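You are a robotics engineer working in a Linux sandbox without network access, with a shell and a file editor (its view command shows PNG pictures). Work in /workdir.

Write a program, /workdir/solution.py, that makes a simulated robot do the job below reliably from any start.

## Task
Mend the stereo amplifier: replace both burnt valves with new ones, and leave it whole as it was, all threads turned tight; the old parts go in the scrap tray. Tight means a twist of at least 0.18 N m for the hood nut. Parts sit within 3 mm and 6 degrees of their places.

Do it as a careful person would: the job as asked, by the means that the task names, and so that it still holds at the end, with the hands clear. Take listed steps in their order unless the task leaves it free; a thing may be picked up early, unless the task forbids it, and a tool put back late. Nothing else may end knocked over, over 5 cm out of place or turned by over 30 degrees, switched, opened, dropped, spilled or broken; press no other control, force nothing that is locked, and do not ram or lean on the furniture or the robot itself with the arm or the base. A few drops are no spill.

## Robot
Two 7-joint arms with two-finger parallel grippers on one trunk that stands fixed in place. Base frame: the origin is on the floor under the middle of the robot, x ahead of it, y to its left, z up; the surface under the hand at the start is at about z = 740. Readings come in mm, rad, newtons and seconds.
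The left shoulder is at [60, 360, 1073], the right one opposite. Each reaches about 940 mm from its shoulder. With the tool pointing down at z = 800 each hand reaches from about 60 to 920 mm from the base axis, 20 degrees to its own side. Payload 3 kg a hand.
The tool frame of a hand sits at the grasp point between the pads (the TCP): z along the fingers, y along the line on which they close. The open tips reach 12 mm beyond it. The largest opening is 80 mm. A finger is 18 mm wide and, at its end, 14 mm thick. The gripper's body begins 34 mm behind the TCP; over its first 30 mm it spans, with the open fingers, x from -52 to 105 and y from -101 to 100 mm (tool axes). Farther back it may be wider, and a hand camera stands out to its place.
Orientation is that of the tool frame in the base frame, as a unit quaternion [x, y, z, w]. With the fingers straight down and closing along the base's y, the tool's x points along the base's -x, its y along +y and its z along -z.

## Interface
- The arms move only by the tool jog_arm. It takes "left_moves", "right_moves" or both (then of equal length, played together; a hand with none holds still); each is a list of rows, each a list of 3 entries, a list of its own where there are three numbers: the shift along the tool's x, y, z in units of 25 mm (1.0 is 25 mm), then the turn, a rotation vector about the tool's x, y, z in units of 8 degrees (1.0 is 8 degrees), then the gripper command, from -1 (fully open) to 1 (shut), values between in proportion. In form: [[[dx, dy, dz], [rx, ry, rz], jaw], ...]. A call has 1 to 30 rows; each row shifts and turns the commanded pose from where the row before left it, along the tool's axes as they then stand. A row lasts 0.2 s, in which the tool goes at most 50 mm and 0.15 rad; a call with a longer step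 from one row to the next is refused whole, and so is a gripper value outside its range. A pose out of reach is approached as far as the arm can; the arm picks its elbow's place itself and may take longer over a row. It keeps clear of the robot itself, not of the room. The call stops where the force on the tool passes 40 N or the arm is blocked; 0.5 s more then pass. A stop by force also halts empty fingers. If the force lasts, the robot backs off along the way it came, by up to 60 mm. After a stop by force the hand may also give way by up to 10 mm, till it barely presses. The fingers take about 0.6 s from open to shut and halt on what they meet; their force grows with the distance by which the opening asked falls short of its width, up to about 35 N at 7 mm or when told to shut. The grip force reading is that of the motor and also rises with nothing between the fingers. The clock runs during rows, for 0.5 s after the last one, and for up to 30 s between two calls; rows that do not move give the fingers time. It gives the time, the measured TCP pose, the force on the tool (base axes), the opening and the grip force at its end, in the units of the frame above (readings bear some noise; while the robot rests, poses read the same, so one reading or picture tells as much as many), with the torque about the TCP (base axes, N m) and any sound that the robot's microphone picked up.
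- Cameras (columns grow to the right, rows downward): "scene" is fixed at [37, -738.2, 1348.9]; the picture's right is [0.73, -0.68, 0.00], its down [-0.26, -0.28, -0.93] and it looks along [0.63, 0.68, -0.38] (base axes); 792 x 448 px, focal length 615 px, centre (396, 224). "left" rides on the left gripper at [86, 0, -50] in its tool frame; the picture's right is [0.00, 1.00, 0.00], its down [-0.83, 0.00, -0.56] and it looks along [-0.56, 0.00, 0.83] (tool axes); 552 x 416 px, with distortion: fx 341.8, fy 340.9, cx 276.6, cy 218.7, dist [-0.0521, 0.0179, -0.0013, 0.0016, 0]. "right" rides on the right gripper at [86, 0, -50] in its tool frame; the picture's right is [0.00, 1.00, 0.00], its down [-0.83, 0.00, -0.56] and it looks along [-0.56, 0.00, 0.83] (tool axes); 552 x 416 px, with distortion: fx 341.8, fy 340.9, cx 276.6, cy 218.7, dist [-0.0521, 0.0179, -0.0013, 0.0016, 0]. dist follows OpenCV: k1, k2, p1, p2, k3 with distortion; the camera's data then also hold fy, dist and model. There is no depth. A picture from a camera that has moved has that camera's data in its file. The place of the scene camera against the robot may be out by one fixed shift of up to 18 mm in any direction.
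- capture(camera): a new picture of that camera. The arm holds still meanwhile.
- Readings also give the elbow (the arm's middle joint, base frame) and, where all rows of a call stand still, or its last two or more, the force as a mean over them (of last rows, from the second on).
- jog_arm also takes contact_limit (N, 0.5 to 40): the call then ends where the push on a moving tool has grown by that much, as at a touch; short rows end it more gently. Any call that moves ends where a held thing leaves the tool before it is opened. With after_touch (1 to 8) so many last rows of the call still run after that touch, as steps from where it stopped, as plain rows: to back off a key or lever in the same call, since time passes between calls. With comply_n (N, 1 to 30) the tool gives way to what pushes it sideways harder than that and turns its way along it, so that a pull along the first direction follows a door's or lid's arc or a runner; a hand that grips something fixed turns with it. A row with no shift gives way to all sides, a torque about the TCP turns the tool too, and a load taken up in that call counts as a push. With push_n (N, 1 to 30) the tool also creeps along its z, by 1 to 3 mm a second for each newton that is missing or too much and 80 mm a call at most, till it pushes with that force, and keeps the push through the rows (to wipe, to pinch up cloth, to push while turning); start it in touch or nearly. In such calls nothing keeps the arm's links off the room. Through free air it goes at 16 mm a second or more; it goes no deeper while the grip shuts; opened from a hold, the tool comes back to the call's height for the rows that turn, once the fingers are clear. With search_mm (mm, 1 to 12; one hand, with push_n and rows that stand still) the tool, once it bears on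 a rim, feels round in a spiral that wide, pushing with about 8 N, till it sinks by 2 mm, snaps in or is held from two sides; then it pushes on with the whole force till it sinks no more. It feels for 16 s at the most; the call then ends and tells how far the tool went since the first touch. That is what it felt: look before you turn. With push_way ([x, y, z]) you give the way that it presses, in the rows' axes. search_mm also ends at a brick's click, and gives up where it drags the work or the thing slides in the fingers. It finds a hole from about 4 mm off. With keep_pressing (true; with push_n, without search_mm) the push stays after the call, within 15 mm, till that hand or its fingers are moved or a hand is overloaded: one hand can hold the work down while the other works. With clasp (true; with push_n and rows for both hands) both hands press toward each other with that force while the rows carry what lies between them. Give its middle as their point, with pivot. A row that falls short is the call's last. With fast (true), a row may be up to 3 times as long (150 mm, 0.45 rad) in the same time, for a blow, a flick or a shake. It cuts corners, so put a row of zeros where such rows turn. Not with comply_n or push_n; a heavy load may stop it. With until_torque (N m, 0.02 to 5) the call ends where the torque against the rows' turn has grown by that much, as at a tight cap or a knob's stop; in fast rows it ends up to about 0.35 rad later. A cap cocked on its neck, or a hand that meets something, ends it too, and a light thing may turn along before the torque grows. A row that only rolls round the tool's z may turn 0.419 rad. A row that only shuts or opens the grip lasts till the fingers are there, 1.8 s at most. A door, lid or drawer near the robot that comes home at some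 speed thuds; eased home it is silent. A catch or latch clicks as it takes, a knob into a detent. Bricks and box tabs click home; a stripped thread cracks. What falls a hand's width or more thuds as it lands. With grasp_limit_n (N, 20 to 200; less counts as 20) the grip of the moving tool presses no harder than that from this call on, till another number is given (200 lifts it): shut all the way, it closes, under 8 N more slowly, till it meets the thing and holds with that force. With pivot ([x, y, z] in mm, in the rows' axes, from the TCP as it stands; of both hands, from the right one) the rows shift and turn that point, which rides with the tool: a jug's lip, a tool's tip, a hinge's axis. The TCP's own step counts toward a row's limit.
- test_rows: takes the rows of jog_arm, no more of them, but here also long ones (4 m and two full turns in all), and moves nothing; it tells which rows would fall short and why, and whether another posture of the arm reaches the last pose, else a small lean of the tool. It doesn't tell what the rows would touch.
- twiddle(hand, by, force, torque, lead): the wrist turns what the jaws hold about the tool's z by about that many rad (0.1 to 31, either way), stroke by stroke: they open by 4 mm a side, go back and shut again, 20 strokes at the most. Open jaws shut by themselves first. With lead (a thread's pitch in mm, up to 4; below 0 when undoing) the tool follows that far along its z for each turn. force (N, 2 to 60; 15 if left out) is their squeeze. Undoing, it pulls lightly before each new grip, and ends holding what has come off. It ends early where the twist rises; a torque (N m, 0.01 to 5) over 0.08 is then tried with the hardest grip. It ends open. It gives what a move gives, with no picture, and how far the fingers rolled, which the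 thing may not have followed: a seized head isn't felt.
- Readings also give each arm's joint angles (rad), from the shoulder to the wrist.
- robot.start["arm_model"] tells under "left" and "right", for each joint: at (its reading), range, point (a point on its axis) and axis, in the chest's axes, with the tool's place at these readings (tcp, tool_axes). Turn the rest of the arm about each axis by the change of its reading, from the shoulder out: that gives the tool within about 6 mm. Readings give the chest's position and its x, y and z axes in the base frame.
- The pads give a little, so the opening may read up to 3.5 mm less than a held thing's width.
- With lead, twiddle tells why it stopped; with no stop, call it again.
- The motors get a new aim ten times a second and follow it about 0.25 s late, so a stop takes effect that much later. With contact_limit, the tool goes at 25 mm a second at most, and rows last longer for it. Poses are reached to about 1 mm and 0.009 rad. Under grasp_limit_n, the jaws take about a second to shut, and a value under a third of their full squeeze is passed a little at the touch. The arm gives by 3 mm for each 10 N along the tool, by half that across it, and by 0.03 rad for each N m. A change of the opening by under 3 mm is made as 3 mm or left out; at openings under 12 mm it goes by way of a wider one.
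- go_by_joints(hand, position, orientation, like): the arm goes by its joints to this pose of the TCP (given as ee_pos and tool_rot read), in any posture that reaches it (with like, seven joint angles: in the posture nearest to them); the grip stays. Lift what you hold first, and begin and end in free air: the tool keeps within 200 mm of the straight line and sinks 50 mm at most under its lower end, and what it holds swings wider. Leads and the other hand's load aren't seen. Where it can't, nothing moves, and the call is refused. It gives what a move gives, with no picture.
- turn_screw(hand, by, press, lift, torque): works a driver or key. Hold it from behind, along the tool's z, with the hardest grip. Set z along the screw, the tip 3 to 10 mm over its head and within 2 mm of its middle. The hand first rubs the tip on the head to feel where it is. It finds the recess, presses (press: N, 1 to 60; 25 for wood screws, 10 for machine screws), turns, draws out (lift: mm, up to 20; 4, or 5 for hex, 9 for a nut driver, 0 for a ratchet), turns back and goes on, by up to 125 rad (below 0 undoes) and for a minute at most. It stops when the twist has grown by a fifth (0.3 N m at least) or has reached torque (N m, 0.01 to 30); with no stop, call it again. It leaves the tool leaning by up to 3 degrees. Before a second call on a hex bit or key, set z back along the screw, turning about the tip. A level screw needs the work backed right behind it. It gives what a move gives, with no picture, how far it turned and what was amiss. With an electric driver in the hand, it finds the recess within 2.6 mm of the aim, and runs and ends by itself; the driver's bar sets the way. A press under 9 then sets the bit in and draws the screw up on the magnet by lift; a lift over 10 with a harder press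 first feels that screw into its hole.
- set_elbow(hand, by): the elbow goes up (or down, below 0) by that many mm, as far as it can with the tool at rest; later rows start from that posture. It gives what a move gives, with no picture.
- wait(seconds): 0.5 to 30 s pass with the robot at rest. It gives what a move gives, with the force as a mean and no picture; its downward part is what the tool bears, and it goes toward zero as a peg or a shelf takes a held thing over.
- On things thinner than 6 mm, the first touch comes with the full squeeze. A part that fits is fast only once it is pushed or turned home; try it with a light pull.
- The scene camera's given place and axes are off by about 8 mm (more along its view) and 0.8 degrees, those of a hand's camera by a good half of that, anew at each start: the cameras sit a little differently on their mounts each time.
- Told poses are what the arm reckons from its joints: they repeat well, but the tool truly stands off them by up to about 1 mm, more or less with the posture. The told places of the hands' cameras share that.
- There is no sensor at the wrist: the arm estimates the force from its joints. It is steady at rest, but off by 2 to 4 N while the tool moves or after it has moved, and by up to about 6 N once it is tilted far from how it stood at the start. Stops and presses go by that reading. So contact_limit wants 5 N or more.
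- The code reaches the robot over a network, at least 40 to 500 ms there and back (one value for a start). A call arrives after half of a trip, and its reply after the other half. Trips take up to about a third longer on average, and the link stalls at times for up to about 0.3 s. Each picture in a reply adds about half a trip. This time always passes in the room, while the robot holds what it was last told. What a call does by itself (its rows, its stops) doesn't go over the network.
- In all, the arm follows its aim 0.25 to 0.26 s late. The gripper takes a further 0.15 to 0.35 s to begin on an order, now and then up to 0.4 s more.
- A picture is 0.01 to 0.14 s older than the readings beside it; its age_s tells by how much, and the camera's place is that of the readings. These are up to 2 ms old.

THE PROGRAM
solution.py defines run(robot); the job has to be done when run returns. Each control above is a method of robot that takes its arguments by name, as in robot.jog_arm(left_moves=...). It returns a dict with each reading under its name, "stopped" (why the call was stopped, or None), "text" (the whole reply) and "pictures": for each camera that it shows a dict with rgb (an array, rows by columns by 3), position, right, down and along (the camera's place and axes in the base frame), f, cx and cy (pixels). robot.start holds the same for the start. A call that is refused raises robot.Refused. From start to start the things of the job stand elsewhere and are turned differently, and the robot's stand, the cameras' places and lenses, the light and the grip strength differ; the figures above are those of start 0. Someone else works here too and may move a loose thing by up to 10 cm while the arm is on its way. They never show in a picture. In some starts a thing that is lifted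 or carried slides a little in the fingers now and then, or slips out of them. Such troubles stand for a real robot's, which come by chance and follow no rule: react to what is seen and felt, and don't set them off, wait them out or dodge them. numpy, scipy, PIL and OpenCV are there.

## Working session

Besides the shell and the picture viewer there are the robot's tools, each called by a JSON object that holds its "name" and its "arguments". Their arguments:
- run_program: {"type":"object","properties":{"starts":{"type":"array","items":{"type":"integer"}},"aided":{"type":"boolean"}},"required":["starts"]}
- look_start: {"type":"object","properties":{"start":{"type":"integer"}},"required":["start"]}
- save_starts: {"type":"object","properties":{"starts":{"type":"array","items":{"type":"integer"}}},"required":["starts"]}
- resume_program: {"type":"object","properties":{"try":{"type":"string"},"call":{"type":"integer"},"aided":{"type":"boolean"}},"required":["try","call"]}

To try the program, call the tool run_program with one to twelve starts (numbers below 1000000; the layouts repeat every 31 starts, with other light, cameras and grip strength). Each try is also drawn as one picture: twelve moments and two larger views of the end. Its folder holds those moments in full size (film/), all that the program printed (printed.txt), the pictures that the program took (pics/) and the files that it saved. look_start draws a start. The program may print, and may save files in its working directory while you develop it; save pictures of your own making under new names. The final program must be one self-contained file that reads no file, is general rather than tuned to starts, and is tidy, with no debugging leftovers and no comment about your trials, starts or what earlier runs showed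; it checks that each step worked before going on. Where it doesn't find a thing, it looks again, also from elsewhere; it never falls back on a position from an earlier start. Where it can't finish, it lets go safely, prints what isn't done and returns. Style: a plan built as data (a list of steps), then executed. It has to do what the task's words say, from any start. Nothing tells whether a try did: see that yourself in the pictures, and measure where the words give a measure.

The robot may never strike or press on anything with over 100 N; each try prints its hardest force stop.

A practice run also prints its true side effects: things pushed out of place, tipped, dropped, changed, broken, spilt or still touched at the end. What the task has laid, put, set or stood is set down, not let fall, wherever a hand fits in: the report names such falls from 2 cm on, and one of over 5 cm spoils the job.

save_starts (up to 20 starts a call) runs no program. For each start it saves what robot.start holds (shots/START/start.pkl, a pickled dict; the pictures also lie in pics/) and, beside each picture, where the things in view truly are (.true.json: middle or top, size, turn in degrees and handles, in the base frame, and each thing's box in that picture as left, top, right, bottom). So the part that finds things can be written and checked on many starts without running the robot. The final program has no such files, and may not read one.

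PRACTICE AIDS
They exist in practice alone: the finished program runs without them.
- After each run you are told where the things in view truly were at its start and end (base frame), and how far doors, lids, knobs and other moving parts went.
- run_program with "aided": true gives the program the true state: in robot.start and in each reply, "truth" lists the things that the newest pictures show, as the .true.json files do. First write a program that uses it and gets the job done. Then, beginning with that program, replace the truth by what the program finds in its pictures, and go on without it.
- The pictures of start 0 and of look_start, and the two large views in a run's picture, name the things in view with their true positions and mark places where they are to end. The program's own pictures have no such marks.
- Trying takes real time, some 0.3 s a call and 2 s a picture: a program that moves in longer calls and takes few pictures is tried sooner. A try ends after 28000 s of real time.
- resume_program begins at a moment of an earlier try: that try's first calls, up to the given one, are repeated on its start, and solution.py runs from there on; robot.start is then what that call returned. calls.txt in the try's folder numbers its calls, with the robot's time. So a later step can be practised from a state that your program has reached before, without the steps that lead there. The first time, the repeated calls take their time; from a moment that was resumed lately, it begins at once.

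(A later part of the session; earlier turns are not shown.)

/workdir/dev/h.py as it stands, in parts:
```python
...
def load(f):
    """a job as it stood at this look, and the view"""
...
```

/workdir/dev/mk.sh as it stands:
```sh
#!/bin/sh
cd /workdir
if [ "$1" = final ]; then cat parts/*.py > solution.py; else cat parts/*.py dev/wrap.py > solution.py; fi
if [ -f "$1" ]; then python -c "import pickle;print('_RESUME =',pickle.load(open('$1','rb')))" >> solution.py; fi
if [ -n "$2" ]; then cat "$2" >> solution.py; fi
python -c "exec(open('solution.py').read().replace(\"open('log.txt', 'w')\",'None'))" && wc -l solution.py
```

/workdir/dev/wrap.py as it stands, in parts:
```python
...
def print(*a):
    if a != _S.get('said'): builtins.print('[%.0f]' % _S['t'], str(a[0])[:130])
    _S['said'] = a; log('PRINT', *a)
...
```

{"name": "run_program", "arguments": {"starts": [200,201,202,203,204,205,206,207,208,209], "aided": false}}

```text
start 200: the program ran to its end; ended at 961 s after 369 calls; force stops 0; side effects: none; picture: runs/036_start200/film.png
truly, at the start (base frame, mm): valve hood middle [604.0, 52.0, 862.0], turned -90.0 degrees; new valve middle [504.0, 289.0, 761.0], turned 138.0 degrees; new valve middle [683.0, 254.0, 763.0], turned 179.0 degrees; hood nut middle [604.0, 52.0, 881.0], turned -90.0 degrees; burnt valve middle [604.0, 94.0, 834.0], turned -90.0 degrees; burnt valve middle [604.0, 10.0, 834.0], turned -90.0 degrees; scrap top [629.0, -228.0, 752.0], turned -90.0 degrees; valve holder middle [619.0, 312.0, 758.0], turned -90.0 degrees; stereo amplifier middle [632.0, 52.0, 817.0], turned -90.0 degrees; scrap tray middle [629.0, -228.0, 765.0], turned -90.0 degrees; kit board middle [659.0, 52.0, 744.0], turned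 -90.0 degrees
truly, at the end (base frame, mm): valve hood middle [604.0, 52.0, 862.0], turned -90.0 degrees; new valve middle [604.0, 10.0, 834.0], turned -63.0 degrees; new valve middle [604.0, 94.0, 834.0], turned 78.0 degrees; hood nut middle [604.0, 52.0, 881.0], turned -144.0 degrees; burnt valve middle [630.0, -192.0, 768.0], turned -84.0 degrees; burnt valve middle [631.0, -249.0, 768.0], turned 90.0 degrees; scrap top [629.0, -228.0, 752.0], turned -90.0 degrees
truly, parts that move: teal mailer right front ear turns from 90 (shut) to 0 (open) degrees: -0 at the start, -0 to -0 on the way, -0 at the end; teal mailer front wall turns from 90 (shut) to 0 (open) degrees: 0 at the start, 0 to 0 on the way, 0 at the end
The amplifier is mended.

start 201: the program ran to its end; ended at 914 s after 381 calls; force stops 0; side effects: none; picture: runs/036_start201/film.png
truly, at the start (base frame, mm): valve hood middle [654.0, -48.0, 862.0], turned -90.0 degrees; new valve middle [743.0, 272.0, 764.0], turned -38.0 degrees; new valve middle [628.0, 142.0, 764.0], turned 110.0 degrees; hood nut middle [654.0, -48.0, 881.0], turned -90.0 degrees; burnt valve middle [654.0, -6.0, 834.0], turned -90.0 degrees; burnt valve middle [654.0, -90.0, 834.0], turned -90.0 degrees; scrap top [679.0, -328.0, 752.0], turned -90.0 degrees; scrap tray middle [679.0, -328.0, 765.0], turned -90.0 degrees; stereo amplifier middle [682.0, -48.0, 817.0], turned -90.0 degrees; valve holder middle [669.0, 212.0, 758.0], turned -90.0 degrees; kit board middle [709.0, -48.0, 744.0], turned -90.0 degrees
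truly, at the end (base frame, mm): valve hood middle [654.0, -47.0, 862.0], turned -90.0 degrees; new valve middle [654.0, -6.0, 834.0], turned 79.0 degrees; new valve middle [654.0, -90.0, 834.0], turned -114.0 degrees; hood nut middle [654.0, -48.0, 881.0], turned -111.0 degrees; burnt valve middle [684.0, -287.0, 768.0], turned -91.0 degrees; burnt valve middle [684.0, -354.0, 768.0], turned 79.0 degrees; scrap top [679.0, -328.0, 752.0], turned -90.0 degrees
truly, parts that move: teal mailer right front ear turns from 90 (shut) to 0 (open) degrees: -0 at the start, -0 to -0 on the way, -0 at the end; teal mailer front wall turns from 90 (shut) to 0 (open) degrees: 0 at the start, 0 to 0 on the way, 0 at the end
The amplifier is mended.

start 202: the program ran to its end; ended at 1103 s after 535 calls; force stops 0; side effects: none; picture: runs/036_start202/film.png
truly, at the start (base frame, mm): valve hood middle [454.0, 2.0, 862.0], turned -90.0 degrees; new valve middle [469.0, 375.0, 764.0], turned -46.0 degrees; new valve middle [484.0, 167.0, 764.0], turned -18.0 degrees; hood nut middle [454.0, 2.0, 881.0], turned -90.0 degrees; burnt valve middle [454.0, 44.0, 834.0], turned -90.0 degrees; burnt valve middle [454.0, -40.0, 834.0], turned -90.0 degrees; scrap top [479.0, -278.0, 752.0], turned -90.0 degrees; valve holder middle [469.0, 262.0, 758.0], turned -90.0 degrees; stereo amplifier middle [482.0, 2.0, 817.0], turned -90.0 degrees; scrap tray middle [479.0, -278.0, 765.0], turned -90.0 degrees; kit board middle [509.0, 2.0, 744.0], turned -90.0 degrees
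truly, at the end (base frame, mm): valve hood middle [454.0, 2.0, 862.0], turned -90.0 degrees; new valve middle [454.0, -40.0, 834.0], turned -88.0 degrees; new valve middle [454.0, 44.0, 834.0], turned 123.0 degrees; hood nut middle [454.0, 2.0, 881.0], turned -111.0 degrees; burnt valve middle [481.0, -242.0, 768.0], turned -85.0 degrees; burnt valve middle [481.0, -295.0, 768.0], turned 87.0 degrees; scrap top [479.0, -278.0, 752.0], turned -90.0 degrees
truly, parts that move: teal mailer right front ear turns from 90 (shut) to 0 (open) degrees: -0 at the start, -0 to -0 on the way, -0 at the end; teal mailer front wall turns from 90 (shut) to 0 (open) degrees: 0 at the start, 0 to 0 on the way, 0 at the end
The amplifier is mended.

start 203: the program ran to its end; ended at 1132 s after 429 calls; force stops 0; side effects: none; picture: runs/036_start203/film.png
truly, at the start (base frame, mm): valve hood middle [704.0, 52.0, 862.0], turned -90.0 degrees; new valve middle [632.0, 333.0, 764.0], turned 92.0 degrees; new valve middle [794.0, 236.0, 764.0], turned 169.0 degrees; hood nut middle [704.0, 52.0, 881.0], turned -90.0 degrees; burnt valve middle [704.0, 94.0, 834.0], turned -90.0 degrees; burnt valve middle [704.0, 10.0, 834.0], turned -90.0 degrees; scrap top [729.0, -228.0, 752.0], turned -90.0 degrees; stereo amplifier middle [732.0, 52.0, 817.0], turned -90.0 degrees; scrap tray middle [729.0, -228.0, 765.0], turned -90.0 degrees; kit board middle [759.0, 52.0, 744.0], turned -90.0 degrees
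truly, at the end (base frame, mm): valve hood middle [703.0, 53.0, 862.0], turned -90.0 degrees; new valve middle [704.0, 10.0, 834.0], turned -102.0 degrees; new valve middle [704.0, 94.0, 834.0], turned 30.0 degrees; hood nut middle [704.0, 52.0, 881.0], turned -1.0 degrees; burnt valve middle [740.0, -183.0, 768.0], turned -88.0 degrees; burnt valve middle [731.0, -264.0, 768.0], turned 85.0 degrees; scrap top [729.0, -228.0, 752.0], turned -90.0 degrees
truly, parts that move: teal mailer right front ear turns from 90 (shut) to 0 (open) degrees: -0 at the start, -0 to -0 on the way, -0 at the end; teal mailer front wall turns from 90 (shut) to 0 (open) degrees: 0 at the start, 0 to 0 on the way, 0 at the end; teal mailer left front ear turns from 90 (shut) to 0 (open) degrees: -0 at the start, -0 to -0 on the way, -0 at the end
The amplifier is mended.

start 204: the program ran to its end; ended at 966 s after 374 calls; force stops 0; side effects: none; picture: runs/036_start204/film.png
truly, at the start (base frame, mm): valve hood middle [499.0, -426.0, 862.0], turned -135.0 degrees; new valve middle [698.0, -148.0, 763.0], turned 112.0 degrees; new valve middle [639.0, -310.0, 763.0], turned -140.0 degrees; hood nut middle [499.0, -426.0, 881.0], turned -135.0 degrees; burnt valve middle [529.0, -396.0, 834.0], turned -135.0 degrees; burnt valve middle [470.0, -455.0, 834.0], turned -135.0 degrees; stereo amplifier middle [519.0, -446.0, 817.0], turned -135.0 degrees; kit board middle [538.0, -465.0, 744.0], turned -135.0 degrees; scrap tray middle [319.0, -641.0, 765.0], turned -135.0 degrees
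truly, at the end (base frame, mm): valve hood middle [500.0, -425.0, 862.0], turned -136.0 degrees; new valve middle [470.0, -456.0, 834.0], turned 109.0 degrees; new valve middle [529.0, -396.0, 834.0], turned 101.0 degrees; hood nut middle [499.0, -426.0, 881.0], turned 72.0 degrees; burnt valve middle [345.0, -616.0, 768.0], turned 43.0 degrees; burnt valve middle [307.0, -654.0, 768.0], turned 42.0 degrees; scrap top [319.0, -641.0, 752.0], turned -135.0 degrees
truly, parts that move: teal mailer right front ear turns from 90 (shut) to 0 (open) degrees: -0 at the start, -0 to -0 on the way, -0 at the end; teal mailer front wall turns from 90 (shut) to 0 (open) degrees: 0 at the start, 0 to 0 on the way, 0 at the end; teal mailer left front ear turns from 90 (shut) to 0 (open) degrees: -0 at the start, -0 to -0 on the way, -0 at the end
The amplifier is mended.

start 205: the program ran to its end; ended at 991 s after 400 calls; force stops 0; side effects: none; picture: runs/036_start205/film.png
truly, at the start (base frame, mm): valve hood middle [604.0, -48.0, 862.0], turned -90.0 degrees; new valve middle [599.0, 310.0, 763.0], turned -68.0 degrees; new valve middle [567.0, 185.0, 763.0], turned 146.0 degrees; hood nut middle [604.0, -48.0, 881.0], turned -90.0 degrees; burnt valve middle [604.0, -6.0, 834.0], turned -90.0 degrees; burnt valve middle [604.0, -90.0, 834.0], turned -90.0 degrees; scrap top [629.0, -328.0, 752.0], turned -90.0 degrees; scrap tray middle [629.0, -328.0, 765.0], turned -90.0 degrees; stereo amplifier middle [632.0, -48.0, 817.0], turned -90.0 degrees; valve holder middle [619.0, 212.0, 758.0], turned -90.0 degrees; kit board middle [659.0, -48.0, 744.0], turned -90.0 degrees
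truly, at the end (base frame, mm): valve hood middle [605.0, -48.0, 862.0], turned -90.0 degrees; new valve middle [604.0, -90.0, 834.0], turned -49.0 degrees; new valve middle [604.0, -6.0, 834.0], turned 57.0 degrees; hood nut middle [604.0, -48.0, 881.0], turned -115.0 degrees; burnt valve middle [629.0, -292.0, 768.0], turned 88.0 degrees; burnt valve middle [634.0, -349.0, 768.0], turned 88.0 degrees; scrap top [629.0, -328.0, 752.0], turned -90.0 degrees
The amplifier is mended.

start 206: the program ran to its end; ended at 1005 s after 420 calls; force stops 0; side effects: none; picture: runs/036_start206/film.png
truly, at the start (base frame, mm): valve hood middle [754.0, 2.0, 862.0], turned -90.0 degrees; new valve middle [788.0, 332.0, 764.0], turned 177.0 degrees; new valve middle [808.0, 205.0, 764.0], turned 59.0 degrees; hood nut middle [754.0, 2.0, 881.0], turned -90.0 degrees; burnt valve middle [754.0, 44.0, 834.0], turned -90.0 degrees; burnt valve middle [754.0, -40.0, 834.0], turned -90.0 degrees; scrap top [779.0, -278.0, 752.0], turned -90.0 degrees; scrap tray middle [779.0, -278.0, 765.0], turned -90.0 degrees; stereo amplifier middle [782.0, 2.0, 817.0], turned -90.0 degrees; kit board middle [809.0, 2.0, 744.0], turned -90.0 degrees
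truly, at the end (base frame, mm): valve hood middle [754.0, 2.0, 862.0], turned -90.0 degrees; new valve middle [754.0, -40.0, 834.0], turned -78.0 degrees; new valve middle [754.0, 44.0, 834.0], turned 101.0 degrees; hood nut middle [754.0, 2.0, 881.0], turned -156.0 degrees; burnt valve middle [743.0, -283.0, 768.0], turned -1.0 degrees; burnt valve middle [786.0, -266.0, 768.0], turned 13.0 degrees; scrap top [779.0, -278.0, 752.0], turned -90.0 degrees
truly, parts that move: teal mailer right front ear turns from 90 (shut) to 0 (open) degrees: -0 at the start, -0 to -0 on the way, -0 at the end; teal mailer front wall turns from 90 (shut) to 0 (open) degrees: 0 at the start, 0 to 0 on the way, 0 at the end; teal mailer left front ear turns from 90 (shut) to 0 (open) degrees: -0 at the start, -0 to -0 on the way, -0 at the end
The amplifier is mended.

start 207: the program ran to its end; ended at 922 s after 376 calls; force stops 0; side effects: none; picture: runs/036_start207/film.png
truly, at the start (base frame, mm): valve hood middle [654.0, -48.0, 862.0], turned -90.0 degrees; new valve middle [604.0, 237.0, 764.0], turned -134.0 degrees; new valve middle [649.0, 121.0, 764.0], turned -47.0 degrees; hood nut middle [654.0, -48.0, 881.0], turned -90.0 degrees; burnt valve middle [654.0, -6.0, 834.0], turned -90.0 degrees; burnt valve middle [654.0, -90.0, 834.0], turned -90.0 degrees; scrap top [679.0, -328.0, 752.0], turned -90.0 degrees; scrap tray middle [679.0, -328.0, 765.0], turned -90.0 degrees; valve holder middle [669.0, 212.0, 758.0], turned -90.0 degrees; stereo amplifier middle [682.0, -48.0, 817.0], turned -90.0 degrees
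truly, at the end (base frame, mm): valve hood middle [654.0, -48.0, 862.0], turned -90.0 degrees; new valve middle [654.0, -90.0, 834.0], turned -103.0 degrees; new valve middle [654.0, -6.0, 834.0], turned 30.0 degrees; hood nut middle [654.0, -48.0, 881.0], turned -109.0 degrees; burnt valve middle [678.0, -289.0, 768.0], turned -90.0 degrees; burnt valve middle [681.0, -351.0, 768.0], turned 85.0 degrees; scrap top [679.0, -328.0, 752.0], turned -90.0 degrees
truly, parts that move: teal mailer right front ear turns from 90 (shut) to 0 (open) degrees: -0 at the start, -0 to -0 on the way, -0 at the end; teal mailer front wall turns from 90 (shut) to 0 (open) degrees: 0 at the start, 0 to 0 on the way, 0 at the end
The amplifier is mended.

start 208: the program ran to its end; ended at 1089 s after 419 calls; force stops 0; side effects: none; picture: runs/036_start208/film.png
truly, at the start (base frame, mm): valve hood middle [654.0, 2.0, 862.0], turned -90.0 degrees; new valve middle [723.0, 344.0, 764.0], turned -145.0 degrees; new valve middle [723.0, 179.0, 764.0], turned -95.0 degrees; hood nut middle [654.0, 2.0, 881.0], turned -90.0 degrees; burnt valve middle [654.0, 44.0, 834.0], turned -90.0 degrees; burnt valve middle [654.0, -40.0, 834.0], turned -90.0 degrees; scrap top [679.0, -278.0, 752.0], turned -90.0 degrees; scrap tray middle [679.0, -278.0, 765.0], turned -90.0 degrees; stereo amplifier middle [682.0, 2.0, 817.0], turned -90.0 degrees; valve holder middle [669.0, 262.0, 758.0], turned -90.0 degrees; kit board middle [709.0, 2.0, 744.0], turned -90.0 degrees
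truly, at the end (base frame, mm): valve hood middle [654.0, 3.0, 862.0], turned -90.0 degrees; new valve middle [654.0, -40.0, 834.0], turned -81.0 degrees; new valve middle [654.0, 44.0, 834.0], turned 78.0 degrees; hood nut middle [654.0, 2.0, 881.0], turned -70.0 degrees; burnt valve middle [676.0, -239.0, 768.0], turned -90.0 degrees; burnt valve middle [680.0, -303.0, 768.0], turned 85.0 degrees; scrap top [679.0, -278.0, 752.0], turned -90.0 degrees
truly, parts that move: teal mailer right front ear turns from 90 (shut) to 0 (open) degrees: -0 at the start, -0 to -0 on the way, -0 at the end; teal mailer front wall turns from 90 (shut) to 0 (open) degrees: 0 at the start, 0 to 0 on the way, 0 at the end; teal mailer left front ear turns from 90 (shut) to 0 (open) degrees: -0 at the start, -0 to -0 on the way, -0 at the end
While trying to unscrew the hood nut and set it aside: the nut slipped out of the fingers.
The amplifier is mended.

start 209: the program ran to its end; ended at 1040 s after 371 calls; force stops 0; side effects: none; picture: runs/036_start209/film.png
truly, at the start (base frame, mm): valve hood middle [654.0, 2.0, 862.0], turned -90.0 degrees; new valve middle [586.0, 240.0, 763.0], turned 94.0 degrees; new valve middle [722.0, 201.0, 763.0], turned -85.0 degrees; hood nut middle [654.0, 2.0, 881.0], turned -90.0 degrees; burnt valve middle [654.0, 44.0, 834.0], turned -90.0 degrees; burnt valve middle [654.0, -40.0, 834.0], turned -90.0 degrees; scrap top [679.0, -278.0, 752.0], turned -90.0 degrees; scrap tray middle [679.0, -278.0, 765.0], turned -90.0 degrees; stereo amplifier middle [682.0, 2.0, 817.0], turned -90.0 degrees; valve holder middle [669.0, 262.0, 758.0], turned -90.0 degrees; kit board middle [709.0, 2.0, 744.0],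 turned -90.0 degrees
truly, at the end (base frame, mm): valve hood middle [653.0, 3.0, 862.0], turned -90.0 degrees; new valve middle [654.0, -40.0, 834.0], turned -48.0 degrees; new valve middle [654.0, 44.0, 834.0], turned 42.0 degrees; hood nut middle [654.0, 2.0, 881.0], turned -146.0 degrees; burnt valve middle [677.0, -239.0, 768.0], turned -90.0 degrees; burnt valve middle [657.0, -304.0, 775.0], turned 34.0 degrees; scrap top [679.0, -278.0, 752.0], turned -90.0 degrees
truly, parts that move: teal mailer right front ear turns from 90 (shut) to 0 (open) degrees: -0 at the start, -0 to -0 on the way, -0 at the end; teal mailer front wall turns from 90 (shut) to 0 (open) degrees: 0 at the start, 0 to 0 on the way, 0 at the end; teal mailer left front ear turns from 90 (shut) to 0 (open) degrees: -0 at the start, -0 to -0 on the way, -0 at the end
While trying to put the right burnt valve in the scrap tray: the right hand did not come free: the arm fell short.
The amplifier is mended.
```

View /workdir/runs/036_start209/film.png

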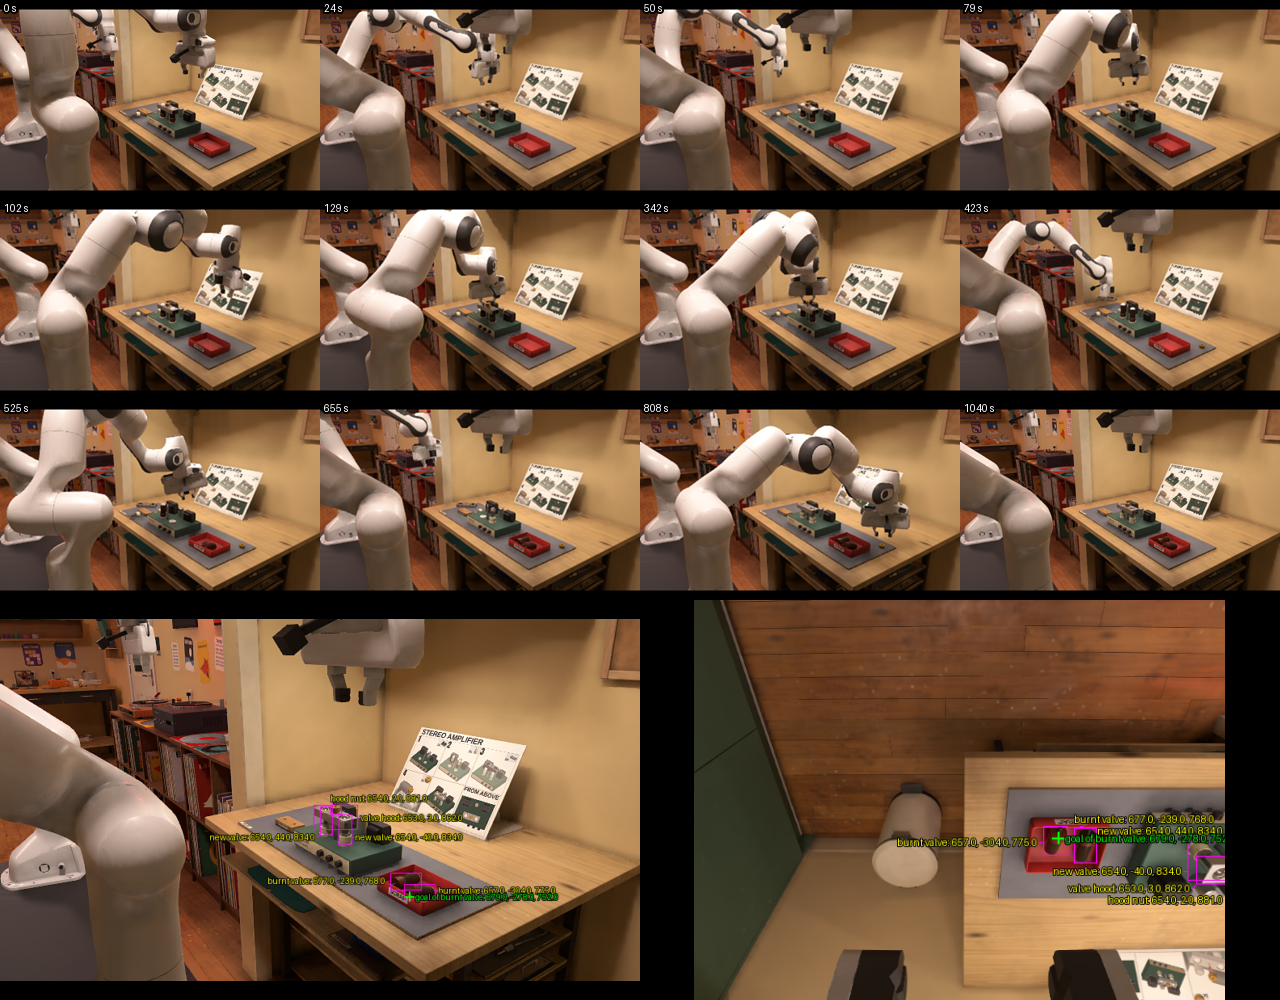

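```bash
cd /workdir && ls runs/036_start209 runs/036_start209/film runs/036_start209/pics | head -120 | tr '\n' ' '; cat runs/036_start209/printed.txt; cp solution.py solution_036.py
```

```text
runs/036_start209: calls.txt film film.png pics printed.txt solution.py  runs/036_start209/film: 00_0s.png 01_24s.png 02_50s.png 03_79s.png 04_102s.png 05_129s.png 06_342s.png 07_423s.png 08_525s.png 09_655s.png 10_808s.png 11_1040s.png  runs/036_start209/pics: 000_left.json 000_left.png 000_right.json 000_right.png 000_scene.json 000_scene.png 013_left.json 013_left.png 019_left.json 019_left.png 025_left.json 025_left.png 032_left.json 032_left.png 038_left.json 038_left.png 051_right.json 051_right.png 059_right.json 059_right.png 065_right.json 065_right.png 072_right.json 072_right.png 078_right.json 078_right.png 086_right.json 086_right.png 100_right.json 100_right.png 112_right.json 112_right.png 129_right.json 129_right.png 137_right.json 137_right.png 152_left.json 152_left.png 164_left.json 164_left.png 172_left.json 172_left.png 184_right.json 184_right.png 195_right.json 195_right.png 206_right.json 206_right.png 211_right.json 211_right.png 220_right.json 220_right.png 230_right.json 230_right.png 241_right.json 241_right.png 246_right.json 246_right.png 254_right.json 254_right.png 267_right.json 267_right.png 274_right.json 274_right.png 286_left.json 286_left.png 297_left.json 297_left.png 306_left.json 306_left.png 311_left.json 311_left.png 322_left.json 322_left.png 330_left.json 330_left.png 336_left.json 336_left.png 348_left.json 348_left.png 355_left.json 355_left.png 369_right.json 369_right.png 380_right.json 380_right.png 392_right.json 392_right.png 403_right.json 403_right.png 410_right.json 410_right.png While trying to put the right burnt valve in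 the scrap tray: the right hand did not come free: the arm fell short.
The amplifier is mended.
```

```bash
cd /workdir && python - <<'E'
import cv2, numpy as np
ims=[cv2.imread(f'runs/036_start209/pics/{n}_right.png') for n in ('195','206','211','254','267','274')]
cv2.imwrite('v/m.png',np.vstack([np.hstack(ims[:3]),np.hstack(ims[3:])]))
E
sed -n 150,215p runs/036_start209/calls.txt | tr '\n' ';'
```

```text
150 461.0 s jog_arm;151 463.0 s jog_arm;152 465.3 s jog_arm;153 466.8 s jog_arm;154 467.4 s capture;155 469.2 s jog_arm;156 472.4 s jog_arm;157 474.5 s jog_arm;158 476.5 s jog_arm;159 477.1 s test_rows;160 478.3 s test_rows;161 481.1 s jog_arm;162 483.8 s jog_arm;163 485.4 s jog_arm;164 485.9 s capture;165 488.0 s jog_arm;166 489.4 s jog_arm;167 492.8 s jog_arm;168 494.0 s jog_arm;169 495.9 s jog_arm;170 497.7 s jog_arm;171 498.3 s test_rows;172 501.6 s jog_arm;173 503.2 s jog_arm;174 503.7 s capture;175 504.4 s test_rows;176 507.1 s jog_arm;177 509.5 s jog_arm;178 511.1 s jog_arm;179 511.6 s capture;180 522.1 s test_rows;181 524.9 s jog_arm;182 527.7 s jog_arm;183 529.9 s set_elbow;184 531.3 s jog_arm;185 532.8 s jog_arm;186 534.4 s jog_arm;187 534.9 s capture;188 536.8 s jog_arm;189 540.0 s jog_arm;190 541.6 s jog_arm;191 543.8 s jog_arm;192 544.4 s test_rows;193 545.5 s test_rows;194 548.4 s jog_arm;195 550.9 s jog_arm;196 552.5 s jog_arm;197 553.1 s capture;198 555.1 s jog_arm;199 556.5 s jog_arm;200 559.8 s jog_arm;201 561.0 s jog_arm;202 562.6 s jog_arm;203 564.7 s jog_arm;204 565.3 s test_rows;205 567.9 s jog_arm;206 569.5 s jog_arm;207 570.1 s capture;208 570.8 s test_rows;209 573.6 s jog_arm;210 576.0 s jog_arm;211 577.5 s jog_arm;212 578.0 s capture;213 589.9 s test_rows;214 592.7 s jog_arm;215 595.5 s jog_arm;
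```

View /workdir/v/m.png

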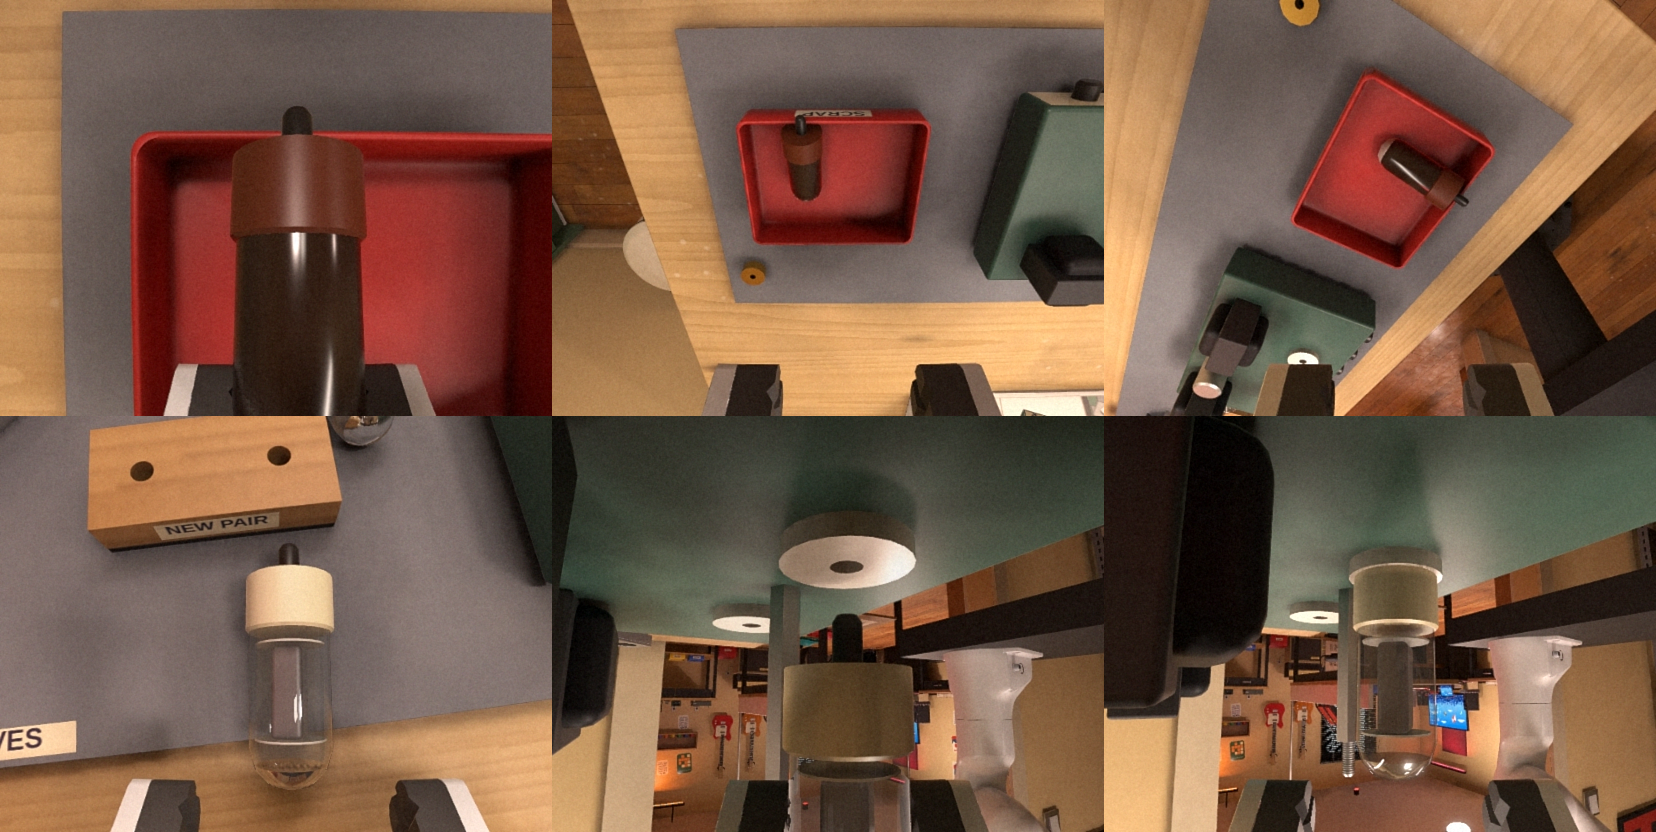

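```bash
cd /workdir && sh dev/mk.sh && python - <<'E'
import json
for n in ('184','195','206'):
    print(json.load(open(f'runs/036_start209/pics/{n}_right.json')))
E
cat dev/brief.sh
```

```text
1869 solution.py
{'position': [707.3, -164.7, 862.1], 'right': [-0.9234, -0.3837, -0.0017], 'down': [-0.0713, 0.1672, 0.9833], 'along': [-0.377, 0.9082, -0.1818], 'f': 341.8, 'cx': 276.6, 'cy': 218.7, 'fy': 340.9, 'dist': [-0.0521, 0.0179, -0.0013, 0.0016, 0], 'model': 'radial', 'age_s': 0.046}
{'position': [649.3, -301.0, 907.0], 'right': [-0.0027, 1.0, 0.0051], 'down': [0.9998, 0.0027, 0.0205], 'along': [0.0205, 0.0052, -0.9998], 'f': 341.8, 'cx': 276.6, 'cy': 218.7, 'fy': 340.9, 'dist': [-0.0521, 0.0179, -0.0013, 0.0016, 0], 'model': 'radial', 'age_s': 0.048}
{'position': [532.4, -276.3, 1052.1], 'right': [0.0019, 1.0, 0.004], 'down': [0.8266, -0.0038, 0.5626], 'along': [0.5627, 0.0022, -0.8266], 'f': 341.8, 'cx': 276.6, 'cy': 218.7, 'fy': 340.9, 'dist': [-0.0521, 0.0179, -0.0013, 0.0016, 0], 'model': 'radial', 'age_s': 0.025}
#!/bin/sh
# short view of a log: brief.sh run [from [to]]
awk -v a=${2:-0} -v b=${3:-99999} '$1>=a && $1<=b' /workdir/runs/$1/log.txt | grep -v "settle\|  look \|approach -> True\|lifted\|seated" | sed -e "s/ (true tilt/ (t/; s/{'[a-z]*_moves': /{/; s/stopped in row \([0-9]*\) ([a-z]* hand): /@\1 /; s/the force on the tool changed.*/TOUCH/; s/; the commanded pose.*|/ |/; s/ q \[[^]]*\]//; s/  */ /g" | cut -c1-${W:-170}
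```

{"name": "run_program", "arguments": {"starts": [209,210,211,212,213,214,215,216,217,218], "aided": true}}

```text
start 209: the program ran to its end; ended at 1063 s after 372 calls; force stops 0; side effects: none; picture: runs/037_start209/film.png
truly, at the start (base frame, mm): valve hood middle [654.0, 2.0, 862.0], turned -90.0 degrees; new valve middle [586.0, 240.0, 763.0], turned 94.0 degrees; new valve middle [722.0, 201.0, 763.0], turned -85.0 degrees; hood nut middle [654.0, 2.0, 881.0], turned -90.0 degrees; burnt valve middle [654.0, 44.0, 834.0], turned -90.0 degrees; burnt valve middle [654.0, -40.0, 834.0], turned -90.0 degrees; scrap top [679.0, -278.0, 752.0], turned -90.0 degrees; scrap tray middle [679.0, -278.0, 765.0], turned -90.0 degrees; stereo amplifier middle [682.0, 2.0, 817.0], turned -90.0 degrees; valve holder middle [669.0, 262.0, 758.0], turned -90.0 degrees; kit board middle [709.0, 2.0, 744.0], turned -90.0 degrees
truly, at the end (base frame, mm): valve hood middle [654.0, 1.0, 862.0], turned -90.0 degrees; new valve middle [654.0, -40.0, 834.0], turned -45.0 degrees; new valve middle [654.0, 44.0, 834.0], turned 32.0 degrees; hood nut middle [654.0, 2.0, 881.0], turned 37.0 degrees; burnt valve middle [677.0, -240.0, 768.0], turned -90.0 degrees; burnt valve middle [682.0, -302.0, 768.0], turned 84.0 degrees; scrap top [679.0, -278.0, 752.0], turned -90.0 degrees
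truly, parts that move: teal mailer right front ear turns from 90 (shut) to 0 (open) degrees: -0 at the start, -0 to -0 on the way, -0 at the end; teal mailer front wall turns from 90 (shut) to 0 (open) degrees: 0 at the start, 0 to 0 on the way, 0 at the end; teal mailer left front ear turns from 90 (shut) to 0 (open) degrees: -0 at the start, -0 to -0 on the way, -0 at the end
[1063] The amplifier is mended.
robot 1063 s, real 1800 s, cpu 103 s, 372 calls, 43 looks

start 210: the program ran to its end; ended at 1156 s after 409 calls; force stops 0; side effects: none; picture: runs/037_start210/film.png
truly, at the start (base frame, mm): valve hood middle [704.0, 52.0, 862.0], turned -90.0 degrees; new valve middle [736.0, 430.0, 763.0], turned -35.0 degrees; new valve middle [770.0, 249.0, 763.0], turned -168.0 degrees; hood nut middle [704.0, 52.0, 881.0], turned -90.0 degrees; burnt valve middle [704.0, 94.0, 834.0], turned -90.0 degrees; burnt valve middle [704.0, 10.0, 834.0], turned -90.0 degrees; scrap top [729.0, -228.0, 752.0], turned -90.0 degrees; scrap tray middle [729.0, -228.0, 765.0], turned -90.0 degrees; valve holder middle [719.0, 312.0, 758.0], turned -90.0 degrees; stereo amplifier middle [732.0, 52.0, 817.0], turned -90.0 degrees
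truly, at the end (base frame, mm): valve hood middle [703.0, 52.0, 862.0], turned -90.0 degrees; new valve middle [704.0, 94.0, 834.0], turned 78.0 degrees; new valve middle [704.0, 10.0, 834.0], turned -69.0 degrees; hood nut middle [704.0, 52.0, 881.0], turned 10.0 degrees; burnt valve middle [736.0, -182.0, 768.0], turned -87.0 degrees; burnt valve middle [731.0, -264.0, 768.0], turned 85.0 degrees; scrap top [729.0, -228.0, 752.0], turned -90.0 degrees
truly, parts that move: teal mailer right front ear turns from 90 (shut) to 0 (open) degrees: -0 at the start, -0 to -0 on the way, -0 at the end; teal mailer front wall turns from 90 (shut) to 0 (open) degrees: 0 at the start, 0 to 0 on the way, 0 at the end; teal mailer left front ear turns from 90 (shut) to 0 (open) degrees: -0 at the start, -0 to -0 on the way, -0 at the end
[1156] The amplifier is mended.
robot 1156 s, real 1950 s, cpu 116 s, 409 calls, 46 looks

start 211: the program ran to its end; ended at 1119 s after 440 calls; force stops 0; side effects: none; picture: runs/037_start211/film.png
truly, at the start (base frame, mm): valve hood middle [704.0, 2.0, 862.0], turned -90.0 degrees; new valve middle [689.0, 331.0, 764.0], turned 176.0 degrees; new valve middle [748.0, 181.0, 764.0], turned -180.0 degrees; hood nut middle [704.0, 2.0, 881.0], turned -90.0 degrees; burnt valve middle [704.0, 44.0, 834.0], turned -90.0 degrees; burnt valve middle [704.0, -40.0, 834.0], turned -90.0 degrees; scrap top [729.0, -278.0, 752.0], turned -90.0 degrees; valve holder middle [719.0, 262.0, 758.0], turned -90.0 degrees; stereo amplifier middle [732.0, 2.0, 817.0], turned -90.0 degrees; scrap tray middle [729.0, -278.0, 765.0], turned -90.0 degrees
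truly, at the end (base frame, mm): valve hood middle [703.0, 2.0, 862.0], turned -90.0 degrees; new valve middle [704.0, -40.0, 834.0], turned -71.0 degrees; new valve middle [704.0, 44.0, 834.0], turned 34.0 degrees; hood nut middle [704.0, 2.0, 881.0], turned -161.0 degrees; burnt valve middle [736.0, -234.0, 768.0], turned -88.0 degrees; burnt valve middle [734.0, -313.0, 768.0], turned 86.0 degrees; scrap top [729.0, -278.0, 752.0], turned -90.0 degrees
[829] While trying to put the hood back on: the hood slipped out of the fingers.
[1118] The amplifier is mended.
robot 1118 s, real 2082 s, cpu 149 s, 440 calls, 52 looks

start 212: the program ran to its end; ended at 1143 s after 402 calls; force stops 0; side effects: none; picture: runs/037_start212/film.png
truly, at the start (base frame, mm): valve hood middle [754.0, 52.0, 862.0], turned -90.0 degrees; new valve middle [704.0, 379.0, 764.0], turned -68.0 degrees; new valve middle [781.0, 223.0, 764.0], turned -34.0 degrees; hood nut middle [754.0, 52.0, 881.0], turned -90.0 degrees; burnt valve middle [754.0, 94.0, 834.0], turned -90.0 degrees; burnt valve middle [754.0, 10.0, 834.0], turned -90.0 degrees; scrap top [779.0, -228.0, 752.0], turned -90.0 degrees; scrap tray middle [779.0, -228.0, 765.0], turned -90.0 degrees
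truly, at the end (base frame, mm): valve hood middle [755.0, 53.0, 862.0], turned -90.0 degrees; new valve middle [754.0, 10.0, 834.0], turned -46.0 degrees; new valve middle [754.0, 94.0, 834.0], turned 102.0 degrees; hood nut middle [754.0, 52.0, 881.0], turned -177.0 degrees; burnt valve middle [742.0, -233.0, 768.0], turned -1.0 degrees; burnt valve middle [780.0, -217.0, 768.0], turned 170.0 degrees; scrap top [779.0, -228.0, 752.0], turned -90.0 degrees
truly, parts that move: teal mailer front wall turns from 90 (shut) to 0 (open) degrees: 0 at the start, 0 to 0 on the way, 0 at the end
[1143] The amplifier is mended.
robot 1143 s, real 1878 s, cpu 140 s, 402 calls, 49 looks

start 213: the program ran to its end; ended at 1007 s after 412 calls; force stops 0; side effects: none; picture: runs/037_start213/film.png
truly, at the start (base frame, mm): valve hood middle [504.0, 52.0, 862.0], turned -90.0 degrees; new valve middle [436.0, 384.0, 764.0], turned 110.0 degrees; new valve middle [581.0, 217.0, 764.0], turned -152.0 degrees; hood nut middle [504.0, 52.0, 881.0], turned -90.0 degrees; burnt valve middle [504.0, 94.0, 834.0], turned -90.0 degrees; burnt valve middle [504.0, 10.0, 834.0], turned -90.0 degrees; scrap top [529.0, -228.0, 752.0], turned -90.0 degrees; valve holder middle [519.0, 312.0, 758.0], turned -90.0 degrees; scrap tray middle [529.0, -228.0, 765.0], turned -90.0 degrees; stereo amplifier middle [532.0, 52.0, 817.0], turned -90.0 degrees
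truly, at the end (base frame, mm): valve hood middle [504.0, 51.0, 862.0], turned -90.0 degrees; new valve middle [504.0, 10.0, 834.0], turned -88.0 degrees; new valve middle [504.0, 94.0, 834.0], turned 31.0 degrees; hood nut middle [504.0, 52.0, 881.0], turned 66.0 degrees; burnt valve middle [528.0, -191.0, 768.0], turned -84.0 degrees; burnt valve middle [532.0, -246.0, 768.0], turned 88.0 degrees; scrap top [529.0, -228.0, 752.0], turned -90.0 degrees
truly, parts that move: teal mailer right front ear turns from 90 (shut) to 0 (open) degrees: -0 at the start, -0 to -0 on the way, -0 at the end; teal mailer front wall turns from 90 (shut) to 0 (open) degrees: 0 at the start, 0 to 0 on the way, 0 at the end
[722] While trying to put the hood back on: the hood slipped out of the fingers.
[1007] The amplifier is mended.
robot 1007 s, real 1694 s, cpu 121 s, 412 calls, 47 looks

start 214: the program ran to its end; ended at 1135 s after 403 calls; force stops 0; side effects: none; picture: runs/037_start214/film.png
truly, at the start (base frame, mm): valve hood middle [604.0, -48.0, 862.0], turned -90.0 degrees; new valve middle [569.0, 313.0, 764.0], turned -76.0 degrees; new valve middle [677.0, 185.0, 764.0], turned -120.0 degrees; hood nut middle [604.0, -48.0, 881.0], turned -90.0 degrees; burnt valve middle [604.0, -6.0, 834.0], turned -90.0 degrees; burnt valve middle [604.0, -90.0, 834.0], turned -90.0 degrees; scrap top [629.0, -328.0, 752.0], turned -90.0 degrees; valve holder middle [619.0, 212.0, 758.0], turned -90.0 degrees; stereo amplifier middle [632.0, -48.0, 817.0], turned -90.0 degrees; scrap tray middle [629.0, -328.0, 765.0], turned -90.0 degrees; kit board middle [659.0, -48.0, 744.0], turned -90.0 degrees
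truly, at the end (base frame, mm): valve hood middle [605.0, -48.0, 862.0], turned -90.0 degrees; new valve middle [604.0, -90.0, 834.0], turned -48.0 degrees; new valve middle [604.0, -6.0, 834.0], turned 69.0 degrees; hood nut middle [604.0, -48.0, 881.0], turned 21.0 degrees; burnt valve middle [629.0, -292.0, 768.0], turned 88.0 degrees; burnt valve middle [626.0, -352.0, 768.0], turned 86.0 degrees; scrap top [629.0, -328.0, 752.0], turned -90.0 degrees
[1135] The amplifier is mended.
robot 1135 s, real 2051 s, cpu 126 s, 403 calls, 49 looks

start 215: the program ran to its end; ended at 989 s after 388 calls; force stops 0; side effects: none; picture: runs/037_start215/film.png
truly, at the start (base frame, mm): valve hood middle [604.0, 52.0, 862.0], turned -90.0 degrees; new valve middle [667.0, 383.0, 767.0], turned 43.0 degrees; new valve middle [567.0, 222.0, 764.0], turned -178.0 degrees; hood nut middle [604.0, 52.0, 881.0], turned -90.0 degrees; burnt valve middle [604.0, 94.0, 834.0], turned -90.0 degrees; burnt valve middle [604.0, 10.0, 834.0], turned -90.0 degrees; scrap top [629.0, -228.0, 752.0], turned -90.0 degrees; valve holder middle [619.0, 312.0, 758.0], turned -90.0 degrees; scrap tray middle [629.0, -228.0, 765.0], turned -90.0 degrees
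truly, at the end (base frame, mm): valve hood middle [605.0, 52.0, 862.0], turned -90.0 degrees; new valve middle [604.0, 94.0, 834.0], turned 79.0 degrees; new valve middle [604.0, 10.0, 834.0], turned -94.0 degrees; hood nut middle [604.0, 52.0, 881.0], turned 29.0 degrees; burnt valve middle [632.0, -193.0, 768.0], turned -85.0 degrees; burnt valve middle [632.0, -246.0, 768.0], turned 87.0 degrees; scrap top [629.0, -228.0, 752.0], turned -90.0 degrees
[334] While trying to unscrew the hood nut and set it aside: the nut slipped out of the fingers.
[989] The amplifier is mended.
robot 989 s, real 1692 s, cpu 114 s, 388 calls, 46 looks

start 216: the program ran to its end; ended at 1026 s after 403 calls; force stops 0; side effects: none; picture: runs/037_start216/film.png
truly, at the start (base frame, mm): valve hood middle [704.0, -148.0, 862.0], turned -90.0 degrees; new valve middle [795.0, 205.0, 764.0], turned 60.0 degrees; new valve middle [797.0, 87.0, 764.0], turned -39.0 degrees; hood nut middle [704.0, -148.0, 881.0], turned -90.0 degrees; burnt valve middle [704.0, -106.0, 834.0], turned -90.0 degrees; burnt valve middle [704.0, -190.0, 834.0], turned -90.0 degrees; scrap top [729.0, -428.0, 752.0], turned -90.0 degrees; valve holder middle [719.0, 112.0, 758.0], turned -90.0 degrees
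truly, at the end (base frame, mm): valve hood middle [704.0, -148.0, 862.0], turned -90.0 degrees; new valve middle [704.0, -190.0, 834.0], turned -93.0 degrees; new valve middle [704.0, -106.0, 834.0], turned 78.0 degrees; hood nut middle [704.0, -148.0, 881.0], turned -113.0 degrees; burnt valve middle [734.0, -382.0, 768.0], turned -92.0 degrees; burnt valve middle [725.0, -465.0, 768.0], turned 85.0 degrees; scrap top [729.0, -428.0, 752.0], turned -90.0 degrees
truly, parts that move: teal mailer right front ear turns from 90 (shut) to 0 (open) degrees: -0 at the start, -0 to -0 on the way, -0 at the end; teal mailer front wall turns from 90 (shut) to 0 (open) degrees: 0 at the start, 0 to 0 on the way, 0 at the end; teal mailer left front ear turns from 90 (shut) to 0 (open) degrees: -0 at the start, -0 to -0 on the way, -0 at the end
[1026] The amplifier is mended.
robot 1026 s, real 1978 s, cpu 164 s, 403 calls, 47 looks

start 217: the program ran to its end; ended at 1064 s after 415 calls; force stops 0; side effects: none; picture: runs/037_start217/film.png
truly, at the start (base frame, mm): valve hood middle [754.0, 52.0, 862.0], turned -90.0 degrees; new valve middle [816.0, 355.0, 763.0], turned 1.0 degrees; new valve middle [847.0, 253.0, 763.0], turned 138.0 degrees; hood nut middle [754.0, 52.0, 881.0], turned -90.0 degrees; burnt valve middle [754.0, 94.0, 834.0], turned -90.0 degrees; burnt valve middle [754.0, 10.0, 834.0], turned -90.0 degrees; scrap top [779.0, -228.0, 752.0], turned -90.0 degrees; scrap tray middle [779.0, -228.0, 765.0], turned -90.0 degrees; stereo amplifier middle [782.0, 52.0, 817.0], turned -90.0 degrees; valve holder middle [769.0, 312.0, 758.0], turned -90.0 degrees
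truly, at the end (base frame, mm): valve hood middle [754.0, 53.0, 862.0], turned -90.0 degrees; new valve middle [754.0, 10.0, 834.0], turned -64.0 degrees; new valve middle [754.0, 94.0, 834.0], turned 78.0 degrees; hood nut middle [754.0, 52.0, 881.0], turned -161.0 degrees; burnt valve middle [744.0, -233.0, 768.0], turned -1.0 degrees; burnt valve middle [781.0, -217.0, 768.0], turned 170.0 degrees; scrap top [779.0, -228.0, 752.0], turned -90.0 degrees
[740] While trying to plug a new valve into the left socket: the new valve slipped out of the fingers.
[1064] The amplifier is mended.
robot 1064 s, real 1993 s, cpu 138 s, 415 calls, 49 looks

start 218: the program ran to its end; ended at 938 s after 368 calls; force stops 0; side effects: none; picture: runs/037_start218/film.png
truly, at the start (base frame, mm): valve hood middle [654.0, -98.0, 862.0], turned -90.0 degrees; new valve middle [738.0, 219.0, 764.0], turned 84.0 degrees; new valve middle [666.0, 72.0, 777.0], turned 6.0 degrees; hood nut middle [654.0, -98.0, 881.0], turned -90.0 degrees; burnt valve middle [654.0, -56.0, 834.0], turned -90.0 degrees; burnt valve middle [654.0, -140.0, 834.0], turned -90.0 degrees; scrap top [679.0, -378.0, 752.0], turned -90.0 degrees; valve holder middle [669.0, 162.0, 758.0], turned -90.0 degrees; scrap tray middle [679.0, -378.0, 765.0], turned -90.0 degrees; stereo amplifier middle [682.0, -98.0, 817.0], turned -90.0 degrees
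truly, at the end (base frame, mm): valve hood middle [654.0, -98.0, 862.0], turned -90.0 degrees; new valve middle [654.0, -140.0, 834.0], turned -72.0 degrees; new valve middle [654.0, -56.0, 834.0], turned -26.0 degrees; hood nut middle [654.0, -98.0, 881.0], turned -112.0 degrees; burnt valve middle [670.0, -412.0, 768.0], turned -90.0 degrees; burnt valve middle [681.0, -355.0, 768.0], turned 81.0 degrees; scrap top [679.0, -378.0, 752.0], turned -90.0 degrees
[938] The amplifier is mended.
robot 938 s, real 1744 s, cpu 156 s, 368 calls, 43 looks
```

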